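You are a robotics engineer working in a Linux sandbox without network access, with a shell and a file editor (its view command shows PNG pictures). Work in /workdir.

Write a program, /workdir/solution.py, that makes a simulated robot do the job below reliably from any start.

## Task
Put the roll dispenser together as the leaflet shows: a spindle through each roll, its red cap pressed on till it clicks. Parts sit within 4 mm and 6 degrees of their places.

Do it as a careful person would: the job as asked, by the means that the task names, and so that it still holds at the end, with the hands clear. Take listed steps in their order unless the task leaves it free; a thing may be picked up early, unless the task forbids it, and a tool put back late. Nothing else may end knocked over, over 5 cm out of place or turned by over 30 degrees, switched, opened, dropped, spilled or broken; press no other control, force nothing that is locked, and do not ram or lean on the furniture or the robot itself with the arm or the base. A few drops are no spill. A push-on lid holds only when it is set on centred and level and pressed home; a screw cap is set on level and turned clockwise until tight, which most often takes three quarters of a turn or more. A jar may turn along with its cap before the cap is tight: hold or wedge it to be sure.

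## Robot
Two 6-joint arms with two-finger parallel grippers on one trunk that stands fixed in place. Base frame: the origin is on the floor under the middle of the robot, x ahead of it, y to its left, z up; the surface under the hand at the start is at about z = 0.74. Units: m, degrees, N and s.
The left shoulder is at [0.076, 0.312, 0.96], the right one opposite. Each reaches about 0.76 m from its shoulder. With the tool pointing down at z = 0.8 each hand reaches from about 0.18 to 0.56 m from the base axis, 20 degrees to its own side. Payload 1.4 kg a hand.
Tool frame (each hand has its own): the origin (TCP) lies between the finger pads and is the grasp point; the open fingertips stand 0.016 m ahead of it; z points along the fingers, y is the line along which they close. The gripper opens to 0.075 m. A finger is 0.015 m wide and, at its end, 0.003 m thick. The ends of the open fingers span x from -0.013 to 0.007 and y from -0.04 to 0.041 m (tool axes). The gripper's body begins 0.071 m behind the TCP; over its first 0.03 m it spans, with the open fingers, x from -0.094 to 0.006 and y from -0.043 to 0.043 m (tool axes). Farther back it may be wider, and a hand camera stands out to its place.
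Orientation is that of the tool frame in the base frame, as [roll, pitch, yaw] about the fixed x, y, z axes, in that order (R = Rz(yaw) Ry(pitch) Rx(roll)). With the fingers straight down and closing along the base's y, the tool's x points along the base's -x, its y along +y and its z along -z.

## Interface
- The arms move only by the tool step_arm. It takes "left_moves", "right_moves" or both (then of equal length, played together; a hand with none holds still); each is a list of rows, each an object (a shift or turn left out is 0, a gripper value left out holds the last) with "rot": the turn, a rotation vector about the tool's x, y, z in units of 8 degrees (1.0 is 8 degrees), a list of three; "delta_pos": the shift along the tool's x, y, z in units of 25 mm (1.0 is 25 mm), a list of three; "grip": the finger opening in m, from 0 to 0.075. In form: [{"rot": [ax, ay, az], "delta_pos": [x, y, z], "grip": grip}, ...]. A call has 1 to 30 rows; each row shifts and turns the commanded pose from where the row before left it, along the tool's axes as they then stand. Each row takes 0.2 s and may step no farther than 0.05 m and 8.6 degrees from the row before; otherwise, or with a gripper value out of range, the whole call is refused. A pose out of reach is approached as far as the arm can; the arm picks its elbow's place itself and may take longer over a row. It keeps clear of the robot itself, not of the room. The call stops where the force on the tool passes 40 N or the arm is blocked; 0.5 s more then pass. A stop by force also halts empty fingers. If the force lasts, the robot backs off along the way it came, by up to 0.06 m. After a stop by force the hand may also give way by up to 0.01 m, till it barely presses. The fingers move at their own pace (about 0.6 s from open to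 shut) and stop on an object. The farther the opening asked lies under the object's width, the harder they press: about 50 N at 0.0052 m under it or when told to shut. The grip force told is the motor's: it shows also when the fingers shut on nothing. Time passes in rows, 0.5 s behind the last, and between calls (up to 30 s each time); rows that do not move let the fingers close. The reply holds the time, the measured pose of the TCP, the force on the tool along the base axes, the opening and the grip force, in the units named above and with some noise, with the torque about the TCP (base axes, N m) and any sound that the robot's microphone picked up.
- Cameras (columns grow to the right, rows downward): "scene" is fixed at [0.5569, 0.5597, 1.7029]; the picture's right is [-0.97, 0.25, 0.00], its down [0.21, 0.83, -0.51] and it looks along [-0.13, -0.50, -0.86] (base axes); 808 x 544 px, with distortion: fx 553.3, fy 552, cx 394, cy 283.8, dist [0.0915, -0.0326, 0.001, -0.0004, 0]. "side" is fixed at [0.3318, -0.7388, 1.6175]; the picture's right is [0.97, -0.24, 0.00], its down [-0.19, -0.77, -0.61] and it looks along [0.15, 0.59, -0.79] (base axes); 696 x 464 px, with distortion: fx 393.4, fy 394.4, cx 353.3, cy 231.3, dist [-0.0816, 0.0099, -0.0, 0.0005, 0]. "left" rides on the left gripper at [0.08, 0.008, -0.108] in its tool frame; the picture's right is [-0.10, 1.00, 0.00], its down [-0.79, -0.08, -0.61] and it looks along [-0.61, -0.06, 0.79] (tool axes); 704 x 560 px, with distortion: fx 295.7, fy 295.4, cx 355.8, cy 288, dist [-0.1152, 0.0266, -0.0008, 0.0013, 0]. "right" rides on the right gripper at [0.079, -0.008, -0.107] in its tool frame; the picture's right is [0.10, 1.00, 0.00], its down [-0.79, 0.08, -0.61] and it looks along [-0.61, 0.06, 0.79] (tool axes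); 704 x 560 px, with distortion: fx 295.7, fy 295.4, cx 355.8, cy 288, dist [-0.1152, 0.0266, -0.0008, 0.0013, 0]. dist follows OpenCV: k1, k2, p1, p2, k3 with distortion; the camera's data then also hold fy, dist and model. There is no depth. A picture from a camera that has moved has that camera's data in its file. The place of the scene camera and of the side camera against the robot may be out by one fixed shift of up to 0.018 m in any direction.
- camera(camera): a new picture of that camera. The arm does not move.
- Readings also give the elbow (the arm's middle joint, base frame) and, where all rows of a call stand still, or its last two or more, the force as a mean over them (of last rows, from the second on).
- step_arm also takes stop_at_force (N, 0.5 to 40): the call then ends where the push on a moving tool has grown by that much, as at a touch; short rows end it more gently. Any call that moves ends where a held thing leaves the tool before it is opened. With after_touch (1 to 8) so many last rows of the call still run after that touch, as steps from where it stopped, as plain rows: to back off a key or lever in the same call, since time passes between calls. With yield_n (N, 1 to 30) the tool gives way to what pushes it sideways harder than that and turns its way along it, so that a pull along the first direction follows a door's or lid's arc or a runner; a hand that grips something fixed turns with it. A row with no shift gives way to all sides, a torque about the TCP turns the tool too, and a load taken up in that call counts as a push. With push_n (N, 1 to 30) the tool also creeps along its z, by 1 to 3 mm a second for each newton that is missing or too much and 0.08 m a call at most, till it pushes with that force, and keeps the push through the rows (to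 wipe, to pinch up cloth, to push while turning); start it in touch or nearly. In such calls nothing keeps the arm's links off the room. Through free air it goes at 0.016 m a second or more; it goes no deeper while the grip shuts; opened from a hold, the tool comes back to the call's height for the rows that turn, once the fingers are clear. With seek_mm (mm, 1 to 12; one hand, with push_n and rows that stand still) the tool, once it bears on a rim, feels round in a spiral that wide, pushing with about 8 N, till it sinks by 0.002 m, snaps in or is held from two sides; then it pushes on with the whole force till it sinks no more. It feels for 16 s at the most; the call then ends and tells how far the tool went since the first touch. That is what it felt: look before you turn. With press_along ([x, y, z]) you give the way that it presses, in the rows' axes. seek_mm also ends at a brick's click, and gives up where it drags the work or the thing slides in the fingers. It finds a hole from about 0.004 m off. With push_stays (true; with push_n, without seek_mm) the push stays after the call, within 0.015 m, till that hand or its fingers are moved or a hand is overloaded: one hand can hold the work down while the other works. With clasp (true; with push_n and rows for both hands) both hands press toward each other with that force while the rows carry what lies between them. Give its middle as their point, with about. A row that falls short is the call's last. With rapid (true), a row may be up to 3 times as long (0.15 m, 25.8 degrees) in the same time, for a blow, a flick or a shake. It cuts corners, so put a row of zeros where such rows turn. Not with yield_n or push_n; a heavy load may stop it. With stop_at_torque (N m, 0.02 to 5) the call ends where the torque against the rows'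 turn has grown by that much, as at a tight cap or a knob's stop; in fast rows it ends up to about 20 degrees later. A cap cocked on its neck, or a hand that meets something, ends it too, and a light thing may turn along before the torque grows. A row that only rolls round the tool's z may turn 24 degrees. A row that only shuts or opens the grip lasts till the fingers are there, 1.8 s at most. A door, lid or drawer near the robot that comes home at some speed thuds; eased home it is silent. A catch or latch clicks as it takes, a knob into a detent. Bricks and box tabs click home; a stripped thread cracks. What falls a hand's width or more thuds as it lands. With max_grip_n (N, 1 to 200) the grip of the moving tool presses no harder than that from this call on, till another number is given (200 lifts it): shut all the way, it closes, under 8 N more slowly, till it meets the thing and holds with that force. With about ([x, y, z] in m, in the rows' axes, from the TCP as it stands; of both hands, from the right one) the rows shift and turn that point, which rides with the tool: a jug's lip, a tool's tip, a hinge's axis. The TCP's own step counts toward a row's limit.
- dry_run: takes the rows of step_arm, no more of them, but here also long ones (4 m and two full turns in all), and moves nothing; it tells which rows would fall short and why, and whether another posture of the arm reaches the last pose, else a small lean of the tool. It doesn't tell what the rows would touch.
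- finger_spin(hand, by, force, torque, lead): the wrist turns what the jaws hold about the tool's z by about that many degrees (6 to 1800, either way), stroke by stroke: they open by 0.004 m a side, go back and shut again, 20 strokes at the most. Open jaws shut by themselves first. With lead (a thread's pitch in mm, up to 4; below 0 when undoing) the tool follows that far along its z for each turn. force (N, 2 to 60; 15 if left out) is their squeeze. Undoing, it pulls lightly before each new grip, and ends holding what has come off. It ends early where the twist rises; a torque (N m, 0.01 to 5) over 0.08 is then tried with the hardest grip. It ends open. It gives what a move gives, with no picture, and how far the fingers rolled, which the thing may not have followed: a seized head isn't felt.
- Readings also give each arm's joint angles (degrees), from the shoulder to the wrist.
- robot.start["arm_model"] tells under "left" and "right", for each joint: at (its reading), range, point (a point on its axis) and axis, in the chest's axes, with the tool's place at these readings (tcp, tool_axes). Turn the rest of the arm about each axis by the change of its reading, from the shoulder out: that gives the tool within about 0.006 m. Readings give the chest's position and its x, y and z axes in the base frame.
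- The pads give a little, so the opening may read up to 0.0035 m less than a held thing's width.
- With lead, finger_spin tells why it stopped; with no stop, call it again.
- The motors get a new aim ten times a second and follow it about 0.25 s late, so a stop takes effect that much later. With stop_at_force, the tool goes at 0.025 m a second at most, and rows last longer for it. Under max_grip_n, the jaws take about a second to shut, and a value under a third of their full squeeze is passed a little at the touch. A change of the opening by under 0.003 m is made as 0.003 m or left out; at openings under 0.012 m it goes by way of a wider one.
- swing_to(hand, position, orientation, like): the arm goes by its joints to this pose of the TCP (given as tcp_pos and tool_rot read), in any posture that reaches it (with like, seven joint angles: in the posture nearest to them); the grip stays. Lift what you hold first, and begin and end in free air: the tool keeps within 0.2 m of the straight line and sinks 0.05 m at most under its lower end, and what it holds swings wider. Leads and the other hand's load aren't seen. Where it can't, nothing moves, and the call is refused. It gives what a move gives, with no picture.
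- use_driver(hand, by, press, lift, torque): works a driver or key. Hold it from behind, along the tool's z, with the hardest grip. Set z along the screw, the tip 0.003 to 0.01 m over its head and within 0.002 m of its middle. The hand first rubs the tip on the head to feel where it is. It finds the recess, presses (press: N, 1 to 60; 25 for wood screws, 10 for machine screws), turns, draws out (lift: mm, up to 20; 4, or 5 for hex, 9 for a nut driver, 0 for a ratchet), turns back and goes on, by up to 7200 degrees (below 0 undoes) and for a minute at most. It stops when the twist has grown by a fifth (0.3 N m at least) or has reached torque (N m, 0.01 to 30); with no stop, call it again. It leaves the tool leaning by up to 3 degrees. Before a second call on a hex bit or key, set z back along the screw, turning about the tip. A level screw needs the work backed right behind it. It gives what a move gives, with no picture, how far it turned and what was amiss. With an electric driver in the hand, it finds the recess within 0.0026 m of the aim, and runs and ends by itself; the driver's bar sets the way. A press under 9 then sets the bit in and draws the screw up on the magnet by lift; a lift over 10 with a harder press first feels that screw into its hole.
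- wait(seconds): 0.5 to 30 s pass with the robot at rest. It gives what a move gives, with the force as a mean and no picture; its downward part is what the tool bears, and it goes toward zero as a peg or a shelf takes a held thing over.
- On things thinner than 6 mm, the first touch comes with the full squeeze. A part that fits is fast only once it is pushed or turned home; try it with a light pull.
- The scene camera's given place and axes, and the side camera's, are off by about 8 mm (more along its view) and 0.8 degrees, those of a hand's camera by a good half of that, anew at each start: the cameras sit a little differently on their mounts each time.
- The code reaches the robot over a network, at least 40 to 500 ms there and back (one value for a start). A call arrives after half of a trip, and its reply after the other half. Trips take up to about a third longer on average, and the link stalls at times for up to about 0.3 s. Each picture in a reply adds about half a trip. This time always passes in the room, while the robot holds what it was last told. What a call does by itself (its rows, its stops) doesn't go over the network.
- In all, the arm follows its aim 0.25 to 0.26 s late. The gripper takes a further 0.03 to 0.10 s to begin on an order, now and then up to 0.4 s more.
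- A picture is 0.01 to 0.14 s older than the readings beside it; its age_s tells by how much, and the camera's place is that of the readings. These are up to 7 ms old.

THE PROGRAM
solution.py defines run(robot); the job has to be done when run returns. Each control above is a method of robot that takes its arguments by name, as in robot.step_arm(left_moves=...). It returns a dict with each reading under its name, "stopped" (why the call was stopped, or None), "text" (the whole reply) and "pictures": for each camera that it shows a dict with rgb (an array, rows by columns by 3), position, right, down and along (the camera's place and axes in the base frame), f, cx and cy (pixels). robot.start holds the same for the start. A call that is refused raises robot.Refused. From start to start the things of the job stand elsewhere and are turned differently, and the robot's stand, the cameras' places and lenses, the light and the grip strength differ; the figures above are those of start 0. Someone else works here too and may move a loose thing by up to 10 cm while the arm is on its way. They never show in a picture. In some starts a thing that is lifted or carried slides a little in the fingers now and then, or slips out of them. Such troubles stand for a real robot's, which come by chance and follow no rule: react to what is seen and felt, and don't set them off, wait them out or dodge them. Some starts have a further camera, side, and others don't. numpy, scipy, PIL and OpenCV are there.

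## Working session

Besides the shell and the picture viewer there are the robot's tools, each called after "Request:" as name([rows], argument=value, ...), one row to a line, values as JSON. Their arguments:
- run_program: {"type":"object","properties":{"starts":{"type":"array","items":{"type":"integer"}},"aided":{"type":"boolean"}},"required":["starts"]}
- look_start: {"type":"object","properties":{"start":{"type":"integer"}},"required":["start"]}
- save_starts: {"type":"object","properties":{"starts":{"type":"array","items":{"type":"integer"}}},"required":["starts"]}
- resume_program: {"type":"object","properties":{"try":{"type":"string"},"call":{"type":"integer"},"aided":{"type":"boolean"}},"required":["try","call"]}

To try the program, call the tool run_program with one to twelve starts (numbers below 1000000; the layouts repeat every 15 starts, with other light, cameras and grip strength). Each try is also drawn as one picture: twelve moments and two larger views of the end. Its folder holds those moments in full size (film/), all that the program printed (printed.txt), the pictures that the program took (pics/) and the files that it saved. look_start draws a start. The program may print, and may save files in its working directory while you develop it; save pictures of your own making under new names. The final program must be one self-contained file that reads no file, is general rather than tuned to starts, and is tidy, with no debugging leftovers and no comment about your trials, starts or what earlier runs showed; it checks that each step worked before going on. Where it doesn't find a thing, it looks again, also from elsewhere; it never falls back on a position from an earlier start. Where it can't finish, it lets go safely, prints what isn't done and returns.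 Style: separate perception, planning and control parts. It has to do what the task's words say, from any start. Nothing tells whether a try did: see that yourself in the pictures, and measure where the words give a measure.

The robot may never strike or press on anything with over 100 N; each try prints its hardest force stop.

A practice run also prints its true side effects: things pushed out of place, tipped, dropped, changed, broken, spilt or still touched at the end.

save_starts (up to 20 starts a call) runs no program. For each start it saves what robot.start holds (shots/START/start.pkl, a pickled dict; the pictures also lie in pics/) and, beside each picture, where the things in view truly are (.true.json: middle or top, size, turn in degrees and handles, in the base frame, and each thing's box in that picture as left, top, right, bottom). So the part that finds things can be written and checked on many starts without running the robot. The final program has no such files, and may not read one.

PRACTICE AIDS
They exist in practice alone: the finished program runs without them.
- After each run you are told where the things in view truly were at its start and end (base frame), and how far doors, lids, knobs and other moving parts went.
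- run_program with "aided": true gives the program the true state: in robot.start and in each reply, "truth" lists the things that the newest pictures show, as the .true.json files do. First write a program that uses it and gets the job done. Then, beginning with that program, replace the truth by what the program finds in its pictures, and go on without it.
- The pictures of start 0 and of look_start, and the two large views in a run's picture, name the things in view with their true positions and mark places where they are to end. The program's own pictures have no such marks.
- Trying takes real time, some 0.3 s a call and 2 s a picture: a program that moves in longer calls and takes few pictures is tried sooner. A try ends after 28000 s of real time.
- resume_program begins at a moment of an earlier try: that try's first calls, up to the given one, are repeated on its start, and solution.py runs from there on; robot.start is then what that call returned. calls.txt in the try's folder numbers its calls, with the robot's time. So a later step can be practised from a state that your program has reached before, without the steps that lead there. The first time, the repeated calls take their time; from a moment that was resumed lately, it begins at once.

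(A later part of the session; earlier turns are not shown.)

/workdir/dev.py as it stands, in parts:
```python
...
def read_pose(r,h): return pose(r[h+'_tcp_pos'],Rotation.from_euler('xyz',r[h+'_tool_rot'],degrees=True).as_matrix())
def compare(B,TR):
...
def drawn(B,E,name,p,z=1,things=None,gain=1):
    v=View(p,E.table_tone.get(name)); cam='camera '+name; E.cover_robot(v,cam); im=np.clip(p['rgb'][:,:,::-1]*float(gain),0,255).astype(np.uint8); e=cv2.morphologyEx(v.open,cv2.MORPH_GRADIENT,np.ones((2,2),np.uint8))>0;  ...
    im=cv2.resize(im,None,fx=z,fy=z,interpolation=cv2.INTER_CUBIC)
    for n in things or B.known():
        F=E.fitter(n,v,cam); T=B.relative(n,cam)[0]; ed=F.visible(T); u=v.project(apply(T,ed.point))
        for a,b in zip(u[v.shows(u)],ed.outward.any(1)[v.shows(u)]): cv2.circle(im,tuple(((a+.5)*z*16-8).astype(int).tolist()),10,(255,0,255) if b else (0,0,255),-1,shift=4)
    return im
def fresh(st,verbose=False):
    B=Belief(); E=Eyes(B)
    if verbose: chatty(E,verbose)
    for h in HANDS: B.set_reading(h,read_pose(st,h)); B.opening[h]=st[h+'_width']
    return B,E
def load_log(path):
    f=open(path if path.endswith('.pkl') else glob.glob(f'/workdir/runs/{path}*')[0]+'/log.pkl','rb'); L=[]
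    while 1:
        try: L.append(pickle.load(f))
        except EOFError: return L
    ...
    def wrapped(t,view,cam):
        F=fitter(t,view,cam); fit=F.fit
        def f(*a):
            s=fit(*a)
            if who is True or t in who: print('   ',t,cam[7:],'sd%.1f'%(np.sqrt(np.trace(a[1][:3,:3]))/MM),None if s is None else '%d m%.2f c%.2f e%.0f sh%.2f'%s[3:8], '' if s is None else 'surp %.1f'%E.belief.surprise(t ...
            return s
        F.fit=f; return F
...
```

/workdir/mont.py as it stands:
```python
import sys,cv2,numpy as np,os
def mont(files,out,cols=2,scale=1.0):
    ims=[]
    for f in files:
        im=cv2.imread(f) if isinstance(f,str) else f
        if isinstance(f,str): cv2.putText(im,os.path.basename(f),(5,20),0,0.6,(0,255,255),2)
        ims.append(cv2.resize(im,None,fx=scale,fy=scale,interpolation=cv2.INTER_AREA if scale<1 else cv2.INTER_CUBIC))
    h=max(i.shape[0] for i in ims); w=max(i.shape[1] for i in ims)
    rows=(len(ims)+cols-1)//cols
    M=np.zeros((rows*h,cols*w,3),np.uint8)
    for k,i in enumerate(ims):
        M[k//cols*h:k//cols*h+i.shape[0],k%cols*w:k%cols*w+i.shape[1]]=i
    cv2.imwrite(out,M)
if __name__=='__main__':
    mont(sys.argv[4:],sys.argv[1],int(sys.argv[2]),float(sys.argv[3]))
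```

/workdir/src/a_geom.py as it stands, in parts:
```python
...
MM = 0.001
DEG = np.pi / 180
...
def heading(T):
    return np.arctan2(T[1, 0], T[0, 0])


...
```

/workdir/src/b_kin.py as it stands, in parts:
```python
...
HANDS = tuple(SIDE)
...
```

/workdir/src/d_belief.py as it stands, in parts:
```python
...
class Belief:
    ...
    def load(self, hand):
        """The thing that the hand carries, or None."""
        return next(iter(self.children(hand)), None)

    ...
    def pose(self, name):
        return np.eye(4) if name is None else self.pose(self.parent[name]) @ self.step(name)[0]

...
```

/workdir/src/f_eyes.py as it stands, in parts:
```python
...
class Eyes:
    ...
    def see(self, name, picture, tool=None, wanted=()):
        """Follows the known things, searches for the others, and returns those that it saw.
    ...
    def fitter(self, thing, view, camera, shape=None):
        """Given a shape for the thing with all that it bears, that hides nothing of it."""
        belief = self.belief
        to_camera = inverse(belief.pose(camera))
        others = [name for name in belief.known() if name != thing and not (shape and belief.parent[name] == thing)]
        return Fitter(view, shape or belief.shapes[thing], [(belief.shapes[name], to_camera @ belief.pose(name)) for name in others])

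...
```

```bash
cd /workdir && cat src/c_shape.py; head -17 runs/012_start40/trace.txt | cut -c1-330; cat rl.py
```

```text
# ======================================================================================
# Shapes of the parts and of the gripper (drawn in mm)
# ======================================================================================
PALE, GREY, STEEL, DARK, RED, GREEN, BROWN, BLUE = range(8)
Outline = namedtuple('Outline', 'point tangent outward colour')


class Shape:
    """Convex pieces (for hiding and for clearance) and the edges that a camera can see."""

    def __init__(self, spacing=3.0):
        self.spacing = spacing * MM
        self.corners, self.creases, self.tubes, self.patches = [], [], [], []

    def bulk(self, corners):
        """A convex piece whose edges are not looked for."""
        self.corners.append(np.array(corners, float) * MM)
        return self

    def hull(self, corners, colour):
        """A convex piece with sharp edges."""
        corners = self.bulk(corners).corners[-1]
        planes = self.planes_of(corners)
        touches = np.abs(corners @ planes[:, :3].T + planes[:, 3]) < 1e-7
        for i, j in itertools.combinations(range(len(corners)), 2):
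            normals = planes[touches[i] & touches[j], :3]
            if len(normals) == 2 and normals[0] @ normals[1] < 0.9:
                for point in self.along(corners[i], corners[j]):
                    self.creases.append((point, unit(corners[j] - corners[i]), *normals, np.zeros(3), colour, True))
        return self

    def prism(self, xs, section, colour):
        return self.hull([(x, y, z) for x in xs for y, z in section], colour)

    def turned(self, profile, T=np.eye(4)):
        """A round piece about T's x axis: (x, radius, colour from there on), outside to the left of the line."""
        colours = [entry[2] for entry in profile]
        profile = np.array([entry[:2] for entry in profile], float) * MM
        steps = unit(np.diff(profile, axis=0))
        normals = np.c_[-steps[:, 1], steps[:, 0]]
        origin, axis = T[:3, 3], T[:3, 0]

        def spokes(count):
            angles = np.arange(count) * 2 * np.pi / count
            return np.outer(np.cos(angles), T[:3, 1]) + np.outer(np.sin(angles), T[:3, 2])
        for k, (x, r) in enumerate(profile[1:-1]):
            colour, away = colours[k + 1], np.zeros(3)
            if normals[k] @ normals[k + 1] > 0.999:
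                colour, away = (colours[k], axis) if colour == GREY else (colour, -axis)
            for spoke in spokes(20 if r < 7 * MM and colour != STEEL else 36):
                before, after = normals[k:k + 2] @ [axis, spoke]
                point = origin + x * axis + r * spoke
                self.creases.append((point, np.cross(axis, spoke), before, after, away, colour, False))
        for (x0, r0), (x1, r1), colour in zip(profile, profile[1:], colours):
            if r0 == r1 and x1 > x0:
                self.tubes.append((self.along(origin + x0 * axis, origin + x1 * axis), axis, r0, colour))
        widest = profile[profile[:, 1] == profile[:, 1].max()][[0, -1]]
        return self.bulk(np.vstack([origin + x * axis + r * spokes(12) for x, r in widest]) / MM)

    def patch(self, xs, ys, zs, colour):
        """Points inside the thing that show this colour from all sides."""
        self.patches.append((lattice(xs, ys, zs) * MM, colour))
        return self

    def along(self, a, b):
        count = max(1, int(norm(b - a) / self.spacing + 0.37))
        return a + np.outer((np.arange(count) + 0.5) / count, b - a)

    @staticmethod
    def planes_of(corners):
        planes = ConvexHull(corners).equations
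        return planes[np.unique(planes.round(6) + 0.0, axis=0, return_index=True)[1]]

    def done(self):
        """Packs the pieces into one array and drops the edges where two of them join."""
        planes = [self.planes_of(corners) for corners in self.corners]
        self.planes = np.array([np.resize(p, (max(map(len, planes)), 4)) for p in planes])
        self.low, self.high = np.vstack(self.corners).min(0), np.vstack(self.corners).max(0)
        if self.creases:
            point, tangent, n1, n2, away, colour, may_join = (np.array(c) for c in zip(*self.creases))
            apart = 0.3 * MM * unit(n1 - n2)
            keep = ~may_join | (np.minimum(self.distance(point + apart), self.distance(point - apart)) > -0.05 * MM)
            self.creases = [c[keep] for c in (point, tangent, n1, n2, away, colour)]
        return self

    def skin(self, spacing):
        """Points on the pieces' faces, about this far apart."""
        points = []
        for corners in self.corners:
            for face in corners[ConvexHull(corners).simplices]:
                count = int(norm(face - np.roll(face, 1, 0), axis=1).max() / spacing * 1.5) + 2
                shares = lattice(*[np.linspace(0, 1, count)] * 2)
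                shares = shares[shares.sum(1) < 1.001]
                points.append(face[0] + shares @ (face[1:] - face[0]))
        points = np.vstack(self.corners + points)
        first = np.unique(np.round(points / spacing), axis=0, return_index=True)[1]
        return np.unique(np.vstack(self.corners + [points[first]]), axis=0)

    def distance(self, points):
        """Distance of points from the nearest piece (never too large; below zero inside)."""
        flat = self.planes.reshape(-1, 4)
        heights = flat[:, :3] @ points.T + flat[:, 3:]
        return heights.reshape(*self.planes.shape[:2], len(points)).max(1).min(0)

    def hides(self, points, eye, grown=-0.3 * MM):
        """Which points lie behind a piece as seen from the eye."""
        rays = eye - points
        cuts = (np.array([self.low - 3 * MM, self.high + 3 * MM])[:, None] - points) / np.where(rays == 0, 1e-9, rays)
        hidden = np.maximum(cuts.min(0).max(1), 0) < np.minimum(cuts.max(0).min(1), 1)
        flat = self.planes.reshape(-1, 4)
        size = (hidden.sum(), *self.planes.shape[:2])
        height = (points[hidden] @ flat[:, :3].T + flat[:, 3] - grown).reshape(size)
        slope = (rays[hidden] @ flat[:, :3].T).reshape(size)
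        cut = -height / np.where(np.abs(slope) < 1e-9, 1e-9, slope)
        enter = np.where(slope <= -1e-9, cut, 0).max(2)
        leave = np.where(slope > -1e-9, cut, 1).min(2)
        hidden[hidden] = (np.maximum(enter, 0) < leave).any(1)
        return hidden

    def outline(self, eye):
        """The edge points that show from the eye; outward leads off their colour, and is zero for mere folds."""
        point, tangent, n1, n2, away, colour = self.creases
        view = unit(eye - point)
        facing = np.sort(np.c_[(view * n1).sum(1), (view * n2).sum(1)])
        rim = facing[:, 0] < 0
        seen = np.where(rim, facing[:, 1] > 0.05, (facing[:, 0] > 0.1) & (colour != DARK) & (colour != STEEL))
        parts = [(point[seen], tangent[seen], (unit(n1 + n2) * rim[:, None] + away)[seen], colour[seen])]
        for centres, axis, radius, colour in self.tubes:
            toward = eye - centres[0] - axis * (axis @ (eye - centres[0]))
            ratio = radius / norm(toward)
            for sign in (1, -1) if ratio < 0.9 else ():
                out = ratio * unit(toward) + sign * np.sqrt(1 - ratio ** 2) * np.cross(axis, unit(toward))
                same = np.ones((len(centres), 1))
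                parts.append((centres + radius * out, same * axis, same * out, np.full(len(centres), colour)))
        edges = Outline(*(np.concatenate(c) for c in zip(*parts)))
        return subset(edges, ~self.hides(edges.point, eye))


def subset(edges, keep):
    return Outline(*(column[keep] for column in edges))


class Assembly:
    """A shape with the parts that sit on it, given as (shape, pose)."""

    def __init__(self, base, parts):
        self.parts, self.patches, self.corners = [(base, np.eye(4)), *parts], base.patches, base.corners

    def outline(self, eye):
        outlines = []
        for part in self.parts:
            shape, T = part
            point, tangent, outward, colour = shape.outline(apply(inverse(T), eye))
            edges = Outline(apply(T, point), tangent @ T[:3, :3].T, outward @ T[:3, :3].T, colour)
            for other, back in [(other[0], inverse(other[1])) for other in self.parts if other is not part]:
                edges = subset(edges, ~other.hides(apply(back, edges.point), apply(back, eye), 0.0))
            outlines.append(edges)
        return Outline(*map(np.concatenate, zip(*outlines)))


UPRIGHT = turn(EY * -np.pi / 2)
CRADLES = (0.076, 0.016, -0.044)
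AXIS_HEIGHT, WALL, PLATE_TOP, PEG_ROW = 0.0355, 0.113, 0.013, -0.089
REST_SLOTS = [pose((0.011, y, 0.021)) for y in (-0.06, 0.0, 0.06)]
SPINDLE_HALF, KNOB_FACE, CAP_HALF = 0.133, 0.111, 0.012


def frame_shape():
    """Origin under the plate's middle, x toward the knobs, y away from the pegs."""
    shape = Shape(4.0).hull(lattice((-113, 113), (-104, 104), (0, 13)), GREY)
    ends = [-74] + [y / MM + d for y in CRADLES[::-1] for d in (-7.5, 7.5)] + [104]
    for side in (1, -1):
        xs = (side * 105, side * 113)
        shape.hull(lattice(xs, (-74, 104), (13, 28.4)), GREY)
        for a, b in zip(ends[::2], ends[1::2]):
            shape.prism(xs, [(a, 28.4), (b, 28.4), (b, 54), (b - 4, 58), (a + 4, 58), (a, 54)], GREY)
        peg = pose((side * 0.09, PEG_ROW, 0), UPRIGHT)
        shape.turned([(13, 4, GREY), (28, 4, GREY), (31, 2.3, GREY), (31, 0, GREY)], peg)
        for y in CRADLES:
            rail = [(y / MM + side * d, z) for d, z in [(9.5, 13), (20, 24.1), (24.1, 24.1), (13, 13)]]
            shape.prism((-80, 80), rail, GREY)
    shape.patch((-107, 0, 107), range(-60, 101, 32), [12], PALE)
    return shape.patch(range(-99, 100, 33), [-95], [12], PALE).done()


def roll_shape(colour):
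    """A card core, and a pale label with two green stripes round the middle."""
    wrapper = GREY if colour == PALE else colour
    label = [(-25.3, 22, GREY), (-23, 22, GREEN), (-20, 22, GREY), (20, 22, GREEN), (23, 22, GREY), (25.3, 22, wrapper)]
    profile = [(-70, 12, BROWN), (-100, 12, BROWN), (-100, 22, wrapper), *(label[1:-1] if colour == PALE else label),
               (100, 22, wrapper), (100, 12, BROWN), (70, 12, BROWN)]
    return Shape().turned(profile).patch((-92, -65, -38, 38, 65, 92), (-14, 14), [0], colour).done()


def with_spindle(shape, T):
    """x points from the tip to the knob."""
    shaft = [(-133, 0), (-133, 3.1), (-128.4, 6), (111, 6)]
    knob = [(111, 6), (111, 12.6), (112, 13.6), (132, 13.6), (133, 12.6), (133, 0)]
    return shape.turned([(x, r, STEEL) for x, r in shaft], T).turned([(x, r, DARK) for x, r in knob], T)


def spindle_shape():
    shape = with_spindle(Shape(), np.eye(4))
    return shape.patch(range(-125, 101, 25), [0], [0], GREY).patch((117, 127), (-7, 7), [0], DARK).done()


def cap_shape():
    """x points out of the bore."""
    profile = [(-12, 0), (-12, 12), (-10.2, 13.8), (12, 13.8), (12, 0)]
    return Shape().turned([(x, r, RED) for x, r in profile]).patch((-8, 8), (-9, 0, 9), [0], RED).done()


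def bar_shape():
    shape = Shape(4.0).hull(lattice((-110, 110), (-10, 10), (-11, 11)), GREY)
    for x, side in itertools.product((-0.09, 0.09), (1, -1)):
        hole = pose((x, 0, 0), turn(EY * side * np.pi / 2))
        shape.turned([(11, 6, GREY), (11, 5, GREY), (6, 5, GREY)], hole).corners.pop()
    return shape.patch(range(-105, 106, 30), (-5, 5), [0], GREY).done()


@functools.lru_cache(maxsize=None)
def rest_shape(loaded=False):
    """Origin under the board's middle; the spindles lie along x, in three pairs of V blocks."""
    shape = Shape(4.0).hull(lattice((-100, 100), (-80, 80), (0, 5)), BROWN)
    for x, y, side in itertools.product((-80, 80), (-60, 0, 60), (1, -1)):
        section = [(2, 5), (2, 15), (12, 24), (16, 22), (16, 5)]
        shape.bulk([(x + dx, y + side * dy, z) for dx in (-6, 6) for dy, z in section])
    shape.patch(range(-90, 91, 45), (-75, -30, 30, 75), [5], BROWN)
    if loaded:
        for slot in REST_SLOTS:
            with_spindle(shape, slot)
        shape.patch((128, 138), (-60, 0, 60), [21], DARK).patch(range(-110, 111, 55), (-60, 0, 60), [21], GREY)
    return shape.done()


def leaflet_shape():
    """Origin under the middle of the sheet's lower edge, y to the back."""
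    shape = Shape(8.0).prism((-210, 210), [(0, 0), (1, 0), (151, 265), (150, 265)], PALE)
    shape.bulk([(x, y, z) for x in (-205, 205) for y, z in [(10, 0), (193, 0), (128, 212)]])
    shape.patch(range(-200, 201, 50), [4], [7], PALE).patch((-203, 203), [45], [80], PALE)
    return shape.patch(range(-200, 201, 50), [-12], [0], BLUE).patch((-222, 222), [0], [0], BLUE).done()


@functools.lru_cache(maxsize=None)
def mount_shape():
    """The robot's platform, with its pole and the arms' feet, in the base frame."""
    shape = Shape().bulk(lattice((-80, 170), (-440, 440), (800, 860)))
    for x, y, top in ((60, 300, 1000), (60, -300, 1000), (-25, 0, 1700)):
        shape.bulk(lattice((x - 38, x + 38), (y - 38, y + 38), (860, top)))
    return shape.done()


FINGER_FRONT = [(6.1, 23.0, -48), (6.1, 14.6, -28), (5.3, 7.6, -9), (6, 4.9, 4), (6, 2.7, 16), (6, 0, 16)]
FINGER_BACK = [(-5.4, 0, 16), (-21.8, 0.15, -3), (-40.5, 1.6, -23)]


@functools.lru_cache(maxsize=None)
def gripper_shape(opening):
    """The hand in the tool frame with its camera as the last piece; opening in whole mm."""
    sections = [(16, -6, 2.7), (-9, -28, 7.6), (-30, -48, 15.5), (-50, -92, 24), (-72, -94, 24)]
    shape = Shape()
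    for side, pair in itertools.product((1, -1), zip(sections, sections[1:])):
        shape.bulk([(x, side * (opening / 2 + y), z) for z, back, thick in pair for x in (back, 6) for y in (0, thick)])
    shape.bulk(lattice((-94, 8), (-45, 45), (-101, -72))).bulk(lattice((-10, 8), (-45, 45), (-72, -63)))
    shape.bulk([(-44 + 34 * np.cos(a), 34 * np.sin(a), z) for a in np.arange(8) * np.pi / 4 for z in (-101, -170)])
    return shape.bulk([*lattice([-12], (-6, 6), (-138, -120)), *lattice((66, 104), (-24, 24), (-138, -94))]).done()


class FingerEdges:
    """The fingers' silhouette, which shows a hand's camera where it sits on the hand."""

    def __init__(self, opening):
        line = np.array(FINGER_FRONT + FINGER_BACK) * MM + EY * opening / 2
        pairs = [(a * (1, side, 1), b * (1, side, 1), side) for side in (1, -1) for a, b in zip(line, line[1:])]
        self.parts = [(p, unit(b - a), side) for a, b, side in pairs for p in Shape(2.0).along(a, b)]

    def outline(self, eye):
        point, tangent, side = (np.array(c) for c in zip(*self.parts))
        outward = unit(np.cross(tangent, eye - point)) * side[:, None]
        return Outline(point, tangent, outward, np.full(len(point), DARK))


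  1 t16 look_from_afar>park>travel L n2 at[270 422 969] F[1 2 0] w75.0 lead[-1  0  0  0  0  1] push0   
  2 t19 look_from_afar>park>travel R n11 at[ 269 -424  972] F[1 0 0] w75.0 lead[0 0 1 0 0 0] push0   
3 LOOK scene by look_from_afar 1.9s frame:6,-2,0/0 rest:(397,-2,740/75) green:6,-1,0/0 white:8,-2,0/0 brown:7,-2,0/0 bar:5,-1,0/0 s1:10,17,0/180 s2:10,19,0/180 s3:10,20,0/180 c1:7,-2,0/-2 c2:7,-1,0/-2 c3:5,0,0/1
4 LOOK side by look_from_afar 1.3s frame:6,-2,0/0 rest:(396,-2,740/75) green:6,-1,0/0 white:8,-2,0/0 brown:7,-2,0/0 bar:5,-1,0/0 s1:10,17,0/180 s2:10,19,0/180 s3:10,20,0/180 c1:7,-2,0/-2 c2:8,-1,0/-1 c3:6,0,0/0
  5 t25 survey>go>travel R n3 at[ 355 -362  952] F[-2  0  0] w75.0 lead[ 0  1  0 -1  0  0] push0   
6 LOOK right by survey 1.1s frame:6,-6,0/0 rest:(397,1,740/75) bar:4,-2,0/0 s1:10,19,0/180 s2:11,21,-1/180 s3:10,21,0/180
  7 t29 survey>go>travel R n6 at[ 402 -120  929] F[-1 -2 -1] w75.0 lead[ 0 -1  1  0  0 -1] push0   
8 LOOK right by survey 1.1s frame:6,-5,0/0 rest:7,-1,0/0 bar:4,-3,0/0 s1:11,18,0/180 s2:12,20,0/180
  9 t32 survey>go>travel L n3 at[359 363 949] F[-2  0  0] w75.0 lead[0 0 0 0 0 1] push0   
10 LOOK left by survey 4.9s frame:5,-4,0/0 rest:5,-4,0/0 green:5,-2,0/0 white:7,-3,0/0 brown:5,-3,0/0 bar:4,-2,0/0 s3:9,16,1/180 c1:6,-2,0/-1 c2:6,-1,0/-1
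  11 t41 go>park>travel R n8 at[ 272 -421  972] F[ 0  0 -1] w75.0 lead[0 0 1 0 0 0] push0   
  12 t43 survey>go>travel L n6 at[398 122 934] F[-2  1  0] w75.0 lead[ 0  0  1 -1  0  0] push0   
13 LOOK left by survey 7.1s frame:5,-3,0/0 rest:5,-3,0/0 white:6,-2,0/0 brown:4,-2,0/0 bar:4,-2,0/0 c1:5,-2,0/-1
  14 t53 look_from_afar>park>travel L n8 at[269 418 967] F[2 1 1] w75.0 lead[ 0  1 -1  1  0 -1] push0   
15 LOOK scene by look_from_afar 1.3s frame:5,-3,0/0 rest:(396,-3,740/75) green:4,-2,0/0 white:6,-2,0/0 brown:4,-3,0/0 bar:4,-2,0/0 s1:9,15,0/180 s2:10,17,0/180 s3:9,16,1/180 c1:5,-2,0/-1 c2:5,-1,0/-1 c3:3,-1,0/1
16 LOOK side by look_from_afar 1.4s frame:5,-4,0/0 rest:(396,-2,741/75) green:4,-2,0/0 white:6,-2,0/0 brown:4,-2,0/0 bar:4,-2,0/0 s1:9,16,1/180 s2:9,17,1/180 s3:8,16,1/180 c1:5,-2,0/-1 c2:5,-1,0/-1 c3:3,-2,0/1
==== place_frame() after call 16 t53
# replay a look: rl.py run call [who] ; draws before/after
from dev import *
run,call=sys.argv[1],int(sys.argv[2]); who=sys.argv[3].split(',') if len(sys.argv)>3 else True
d=glob.glob(f'runs/{run}*')[0]
def entry(d,call):
    f=open(d+'/log.pkl','rb')
    for k in range(call+1): e=pickle.load(f)
    return e
name,kw,r=entry(d,call); cam=kw['camera']; p=r['pictures'][cam]
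B,E=load_state(f'{d}/pre{call}.pkl'); wanted=pickle.load(open(f'{d}/pre{call}.pkl','rb'))[-1]
chatty(E,who)
t=time.time(); seen=E.see(cam,p,None,wanted); print(seen,'%.1f'%(time.time()-t))
for n in B.children('frame'): print(n,B.local[n][:3,3]/MM)
cv2.imwrite('v/a.png',drawn(B,E,cam,p,z=float(os.environ.get('Z',1.6))))
```

```bash
cd /workdir && sed -n 268,300p src/f_eyes.py; cat dev.py | head -90; ls runs/012_start40/pics | head
```

```text
        """Groups of poses at which a thing may lie, the likeliest first."""
        belief = self.belief
        if not all(map(belief.knows, MISTAKABLE.get(thing, ()))):
            return
        lies = [stance(thing)]
        if thing in SPINDLES:
            yield from ([T] for T in belief.pose('rest') @ REST_SLOTS if not self.is_taken(thing, T, False))
            lies.append(pose(EZ * TABLE) @ REST_SLOTS[1])
        quarters = 4 if thing in ('frame', *CAPS) else 1
        for k, lie in enumerate(lies):
            for place in sweep.candidates(self.whole_shape(thing), lie, np.array(SEARCH_YAWS[thing]) * DEG):
                if not self.is_taken(thing, place, k == 0):
                    yield [nudged(place, np.r_[0, 0, 0, EZ * quarter * np.pi / 2]) for quarter in range(quarters)]

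    def search(self, thing, sweep, camera):
        belief, before = self.belief, self.belief.snapshot()
        for group in self.places(thing, sweep):
            found = [self.try_place(thing, T, sweep.view, camera) for T in group]
            if any(found):
                sighting, T = max(filter(None, found), key=lambda entry: entry[0].evidence)
                belief.forget(thing)
                belief.put(thing, None, T, lying(60, 30))
                belief.learn(thing, camera, sighting)
                for spindle, slot in zip(SPINDLES, REST_SLOTS) if thing == 'rest' else ():
                    belief.put(spindle, 'rest', slot, spread((2, 0.7, 0.7), 0.3))
                return True
        belief.restore(before)
        return False

    def try_place(self, thing, T, view, camera):
        """A good sighting near a pose on the table, and that pose bettered; or None."""
        belief = self.belief
        for _ in range(2):
import pickle,json,glob,time,sys,os
for f in sorted(glob.glob('/workdir/src/[a-w]_*.py')): exec(compile(open(f).read(),f,'exec'))
from mont import mont
np.set_printoptions(precision=2,suppress=True,linewidth=190)
def truth(start):
    T={}
    for f in glob.glob(f'/workdir/shots/{start}/pics/*.true.json'):
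        for t in json.load(open(f))['things']:
            if 'centre' in t: T[(t['name'],tuple(t['centre']))]=t
    return [T[k] for k in sorted(T)]
def start_of(s): return pickle.load(open(f'/workdir/shots/{s}/start.pkl','rb'))
TW=np.array([MM]*3+[DEG]*3)
KIND={'dispenser frame':['frame'],'spindle rest':['rest'],'food bag refill':['green roll'],'cling film refill':['white roll'],'baking paper refill':['brown roll'],'guide bar':['bar'],'spindle':list(SPINDLES),'end cap':list(CAPS)}
def read_pose(r,h): return pose(r[h+'_tcp_pos'],Rotation.from_euler('xyz',r[h+'_tool_rot'],degrees=True).as_matrix())
def compare(B,TR):
    out=[]
    for n in THINGS:
        if not B.knows(n): out.append(n+':-'); continue
        T=B.pose(n); c=[t for t in TR if n in KIND.get(t['name'],[])]
        if not c: out.append('%s:(%.3f %.3f %.0f)'%(n,T[0,3],T[1,3],heading(T)/DEG)); continue
        t=min(c,key=lambda t:norm(t['centre'][:2]-T[:2,3])); yaw=t['yaw']-(90 if n in SPINDLES+CAPS else 0)
        out.append('%s:%d/%d'%(n.replace('spindle ','s').replace(' roll','').replace('ap ',''),norm(t['centre'][:2]-T[:2,3])/MM,wrap(heading(T)/DEG-yaw,180 if n in ROLLS+('bar','rest') else 360)))
    return ' '.join(out)
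def drawn(B,E,name,p,z=1,things=None,gain=1):
    v=View(p,E.table_tone.get(name)); cam='camera '+name; E.cover_robot(v,cam); im=np.clip(p['rgb'][:,:,::-1]*float(gain),0,255).astype(np.uint8); e=cv2.morphologyEx(v.open,cv2.MORPH_GRADIENT,np.ones((2,2),np.uint8))>0; im[e]=(0,200,200)
    im=cv2.resize(im,None,fx=z,fy=z,interpolation=cv2.INTER_CUBIC)
    for n in things or B.known():
        F=E.fitter(n,v,cam); T=B.relative(n,cam)[0]; ed=F.visible(T); u=v.project(apply(T,ed.point))
        for a,b in zip(u[v.shows(u)],ed.outward.any(1)[v.shows(u)]): cv2.circle(im,tuple(((a+.5)*z*16-8).astype(int).tolist()),10,(255,0,255) if b else (0,0,255),-1,shift=4)
    return im
def fresh(st,verbose=False):
    B=Belief(); E=Eyes(B)
    if verbose: chatty(E,verbose)
    for h in HANDS: B.set_reading(h,read_pose(st,h)); B.opening[h]=st[h+'_width']
    return B,E
def load_log(path):
    f=open(path if path.endswith('.pkl') else glob.glob(f'/workdir/runs/{path}*')[0]+'/log.pkl','rb'); L=[]
    while 1:
        try: L.append(pickle.load(f))
        except EOFError: return L
def load_state(path):
    B=Belief(); E=Eyes(B); b,e=pickle.load(open(path,'rb'))[:2]; B.__dict__.update(b); E.__dict__.update(e); return B,E

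def chatty(E,who=True):
    fitter=E.fitter
    def wrapped(t,view,cam):
        F=fitter(t,view,cam); fit=F.fit
        def f(*a):
            s=fit(*a)
            if who is True or t in who: print('   ',t,cam[7:],'sd%.1f'%(np.sqrt(np.trace(a[1][:3,:3]))/MM),None if s is None else '%d m%.2f c%.2f e%.0f sh%.2f'%s[3:8], '' if s is None else 'surp %.1f'%E.belief.surprise(t,cam,s), '' if s is None else (E.belief.pose(cam)@s.pose)[:3,3]/MM)
            return s
        F.fit=f; return F
    E.fitter=wrapped
000_left.json
000_left.png
000_right.json
000_right.png
000_scene.json
000_scene.png
000_side.json
000_side.png
004_scene.json
004_scene.png
```

```bash
cd /workdir && python3 - <<'E'
import re
s=open('dev.py').read()
s=s.replace("""    def wrapped(t,view,cam):
        F=fitter(t,view,cam); fit=F.fit""","""    def wrapped(t,view,cam,shape=None):
        F=fitter(t,view,cam,shape); fit=F.fit""")
s=s.replace("(E.belief.pose(cam)@s.pose)[:3,3]/MM)","(E.belief.pose(cam)@s.pose)[:3,3]/MM, '' if s is None else round(heading(E.belief.pose(cam)@s.pose)/DEG))")
open('dev.py','w').write(s)
E
cat > t25.py <<'E'
from dev import *
run=sys.argv[1]
st=load_log(run)[0][2] if False else pickle.load(open(glob.glob(f'runs/{run}*')[0]+'/log.pkl','rb'))[2]
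B,E=fresh(st,sys.argv[2].split(','))
for cam in ('scene','side','right','left'):
    if cam in st['pictures']:
        print(cam,E.see(cam,st['pictures'][cam],read_pose(st,cam) if cam in HANDS else None))
        if cam=='scene': cv2.imwrite('v/a.png',drawn(B,E,cam,st['pictures'][cam],z=2)[300:900,300:1300])
print(compare(B,st['truth']))
E
python3 t25.py 012_start40 rest
```

```text
    rest scene sd13.3 417 m0.76 c0.84 e256 sh0.60 surp 2.3 [399.45   4.34 744.19] 74
scene {'frame', 'cap 1', 'green roll', 'cap 2', 'rest', 'leaflet', 'brown roll', 'cap 3', 'white roll'}
    rest side sd2.7 162 m0.96 c0.68 e151 sh0.79 surp 1.1 [396.28   0.34 740.32] 74
side {'bar', 'frame', 'spindle 2', 'green roll', 'spindle 1', 'cap 1', 'cap 2', 'rest', 'cap 3', 'brown roll', 'leaflet', 'white roll', 'spindle 3'}
    rest right sd1.7 156 m0.82 c0.94 e111 sh0.69 surp 4.3 [400.05  -1.48 739.53] 75
right {'frame', 'spindle 2', 'cap 1', 'rest', 'leaflet', 'brown roll', 'white roll', 'spindle 3'}
    rest left sd1.2 111 m0.89 c0.94 e92 sh0.46 surp 3.1 [397.35  -2.19 740.32] 75
left {'frame', 'spindle 2', 'green roll', 'spindle 1', 'cap 2', 'rest', 'cap 3', 'brown roll', 'leaflet', 'bar', 'white roll', 'spindle 3'}
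leaflet:(0.673 0.279 -89) frame:7/0 rest:6/0 green:6/0 white:8/0 brown:6/0 bar:6/0 s1:19/179 s2:23/179 s3:23/179 c1:7/-1 c2:6/-1 c3:5/0
```

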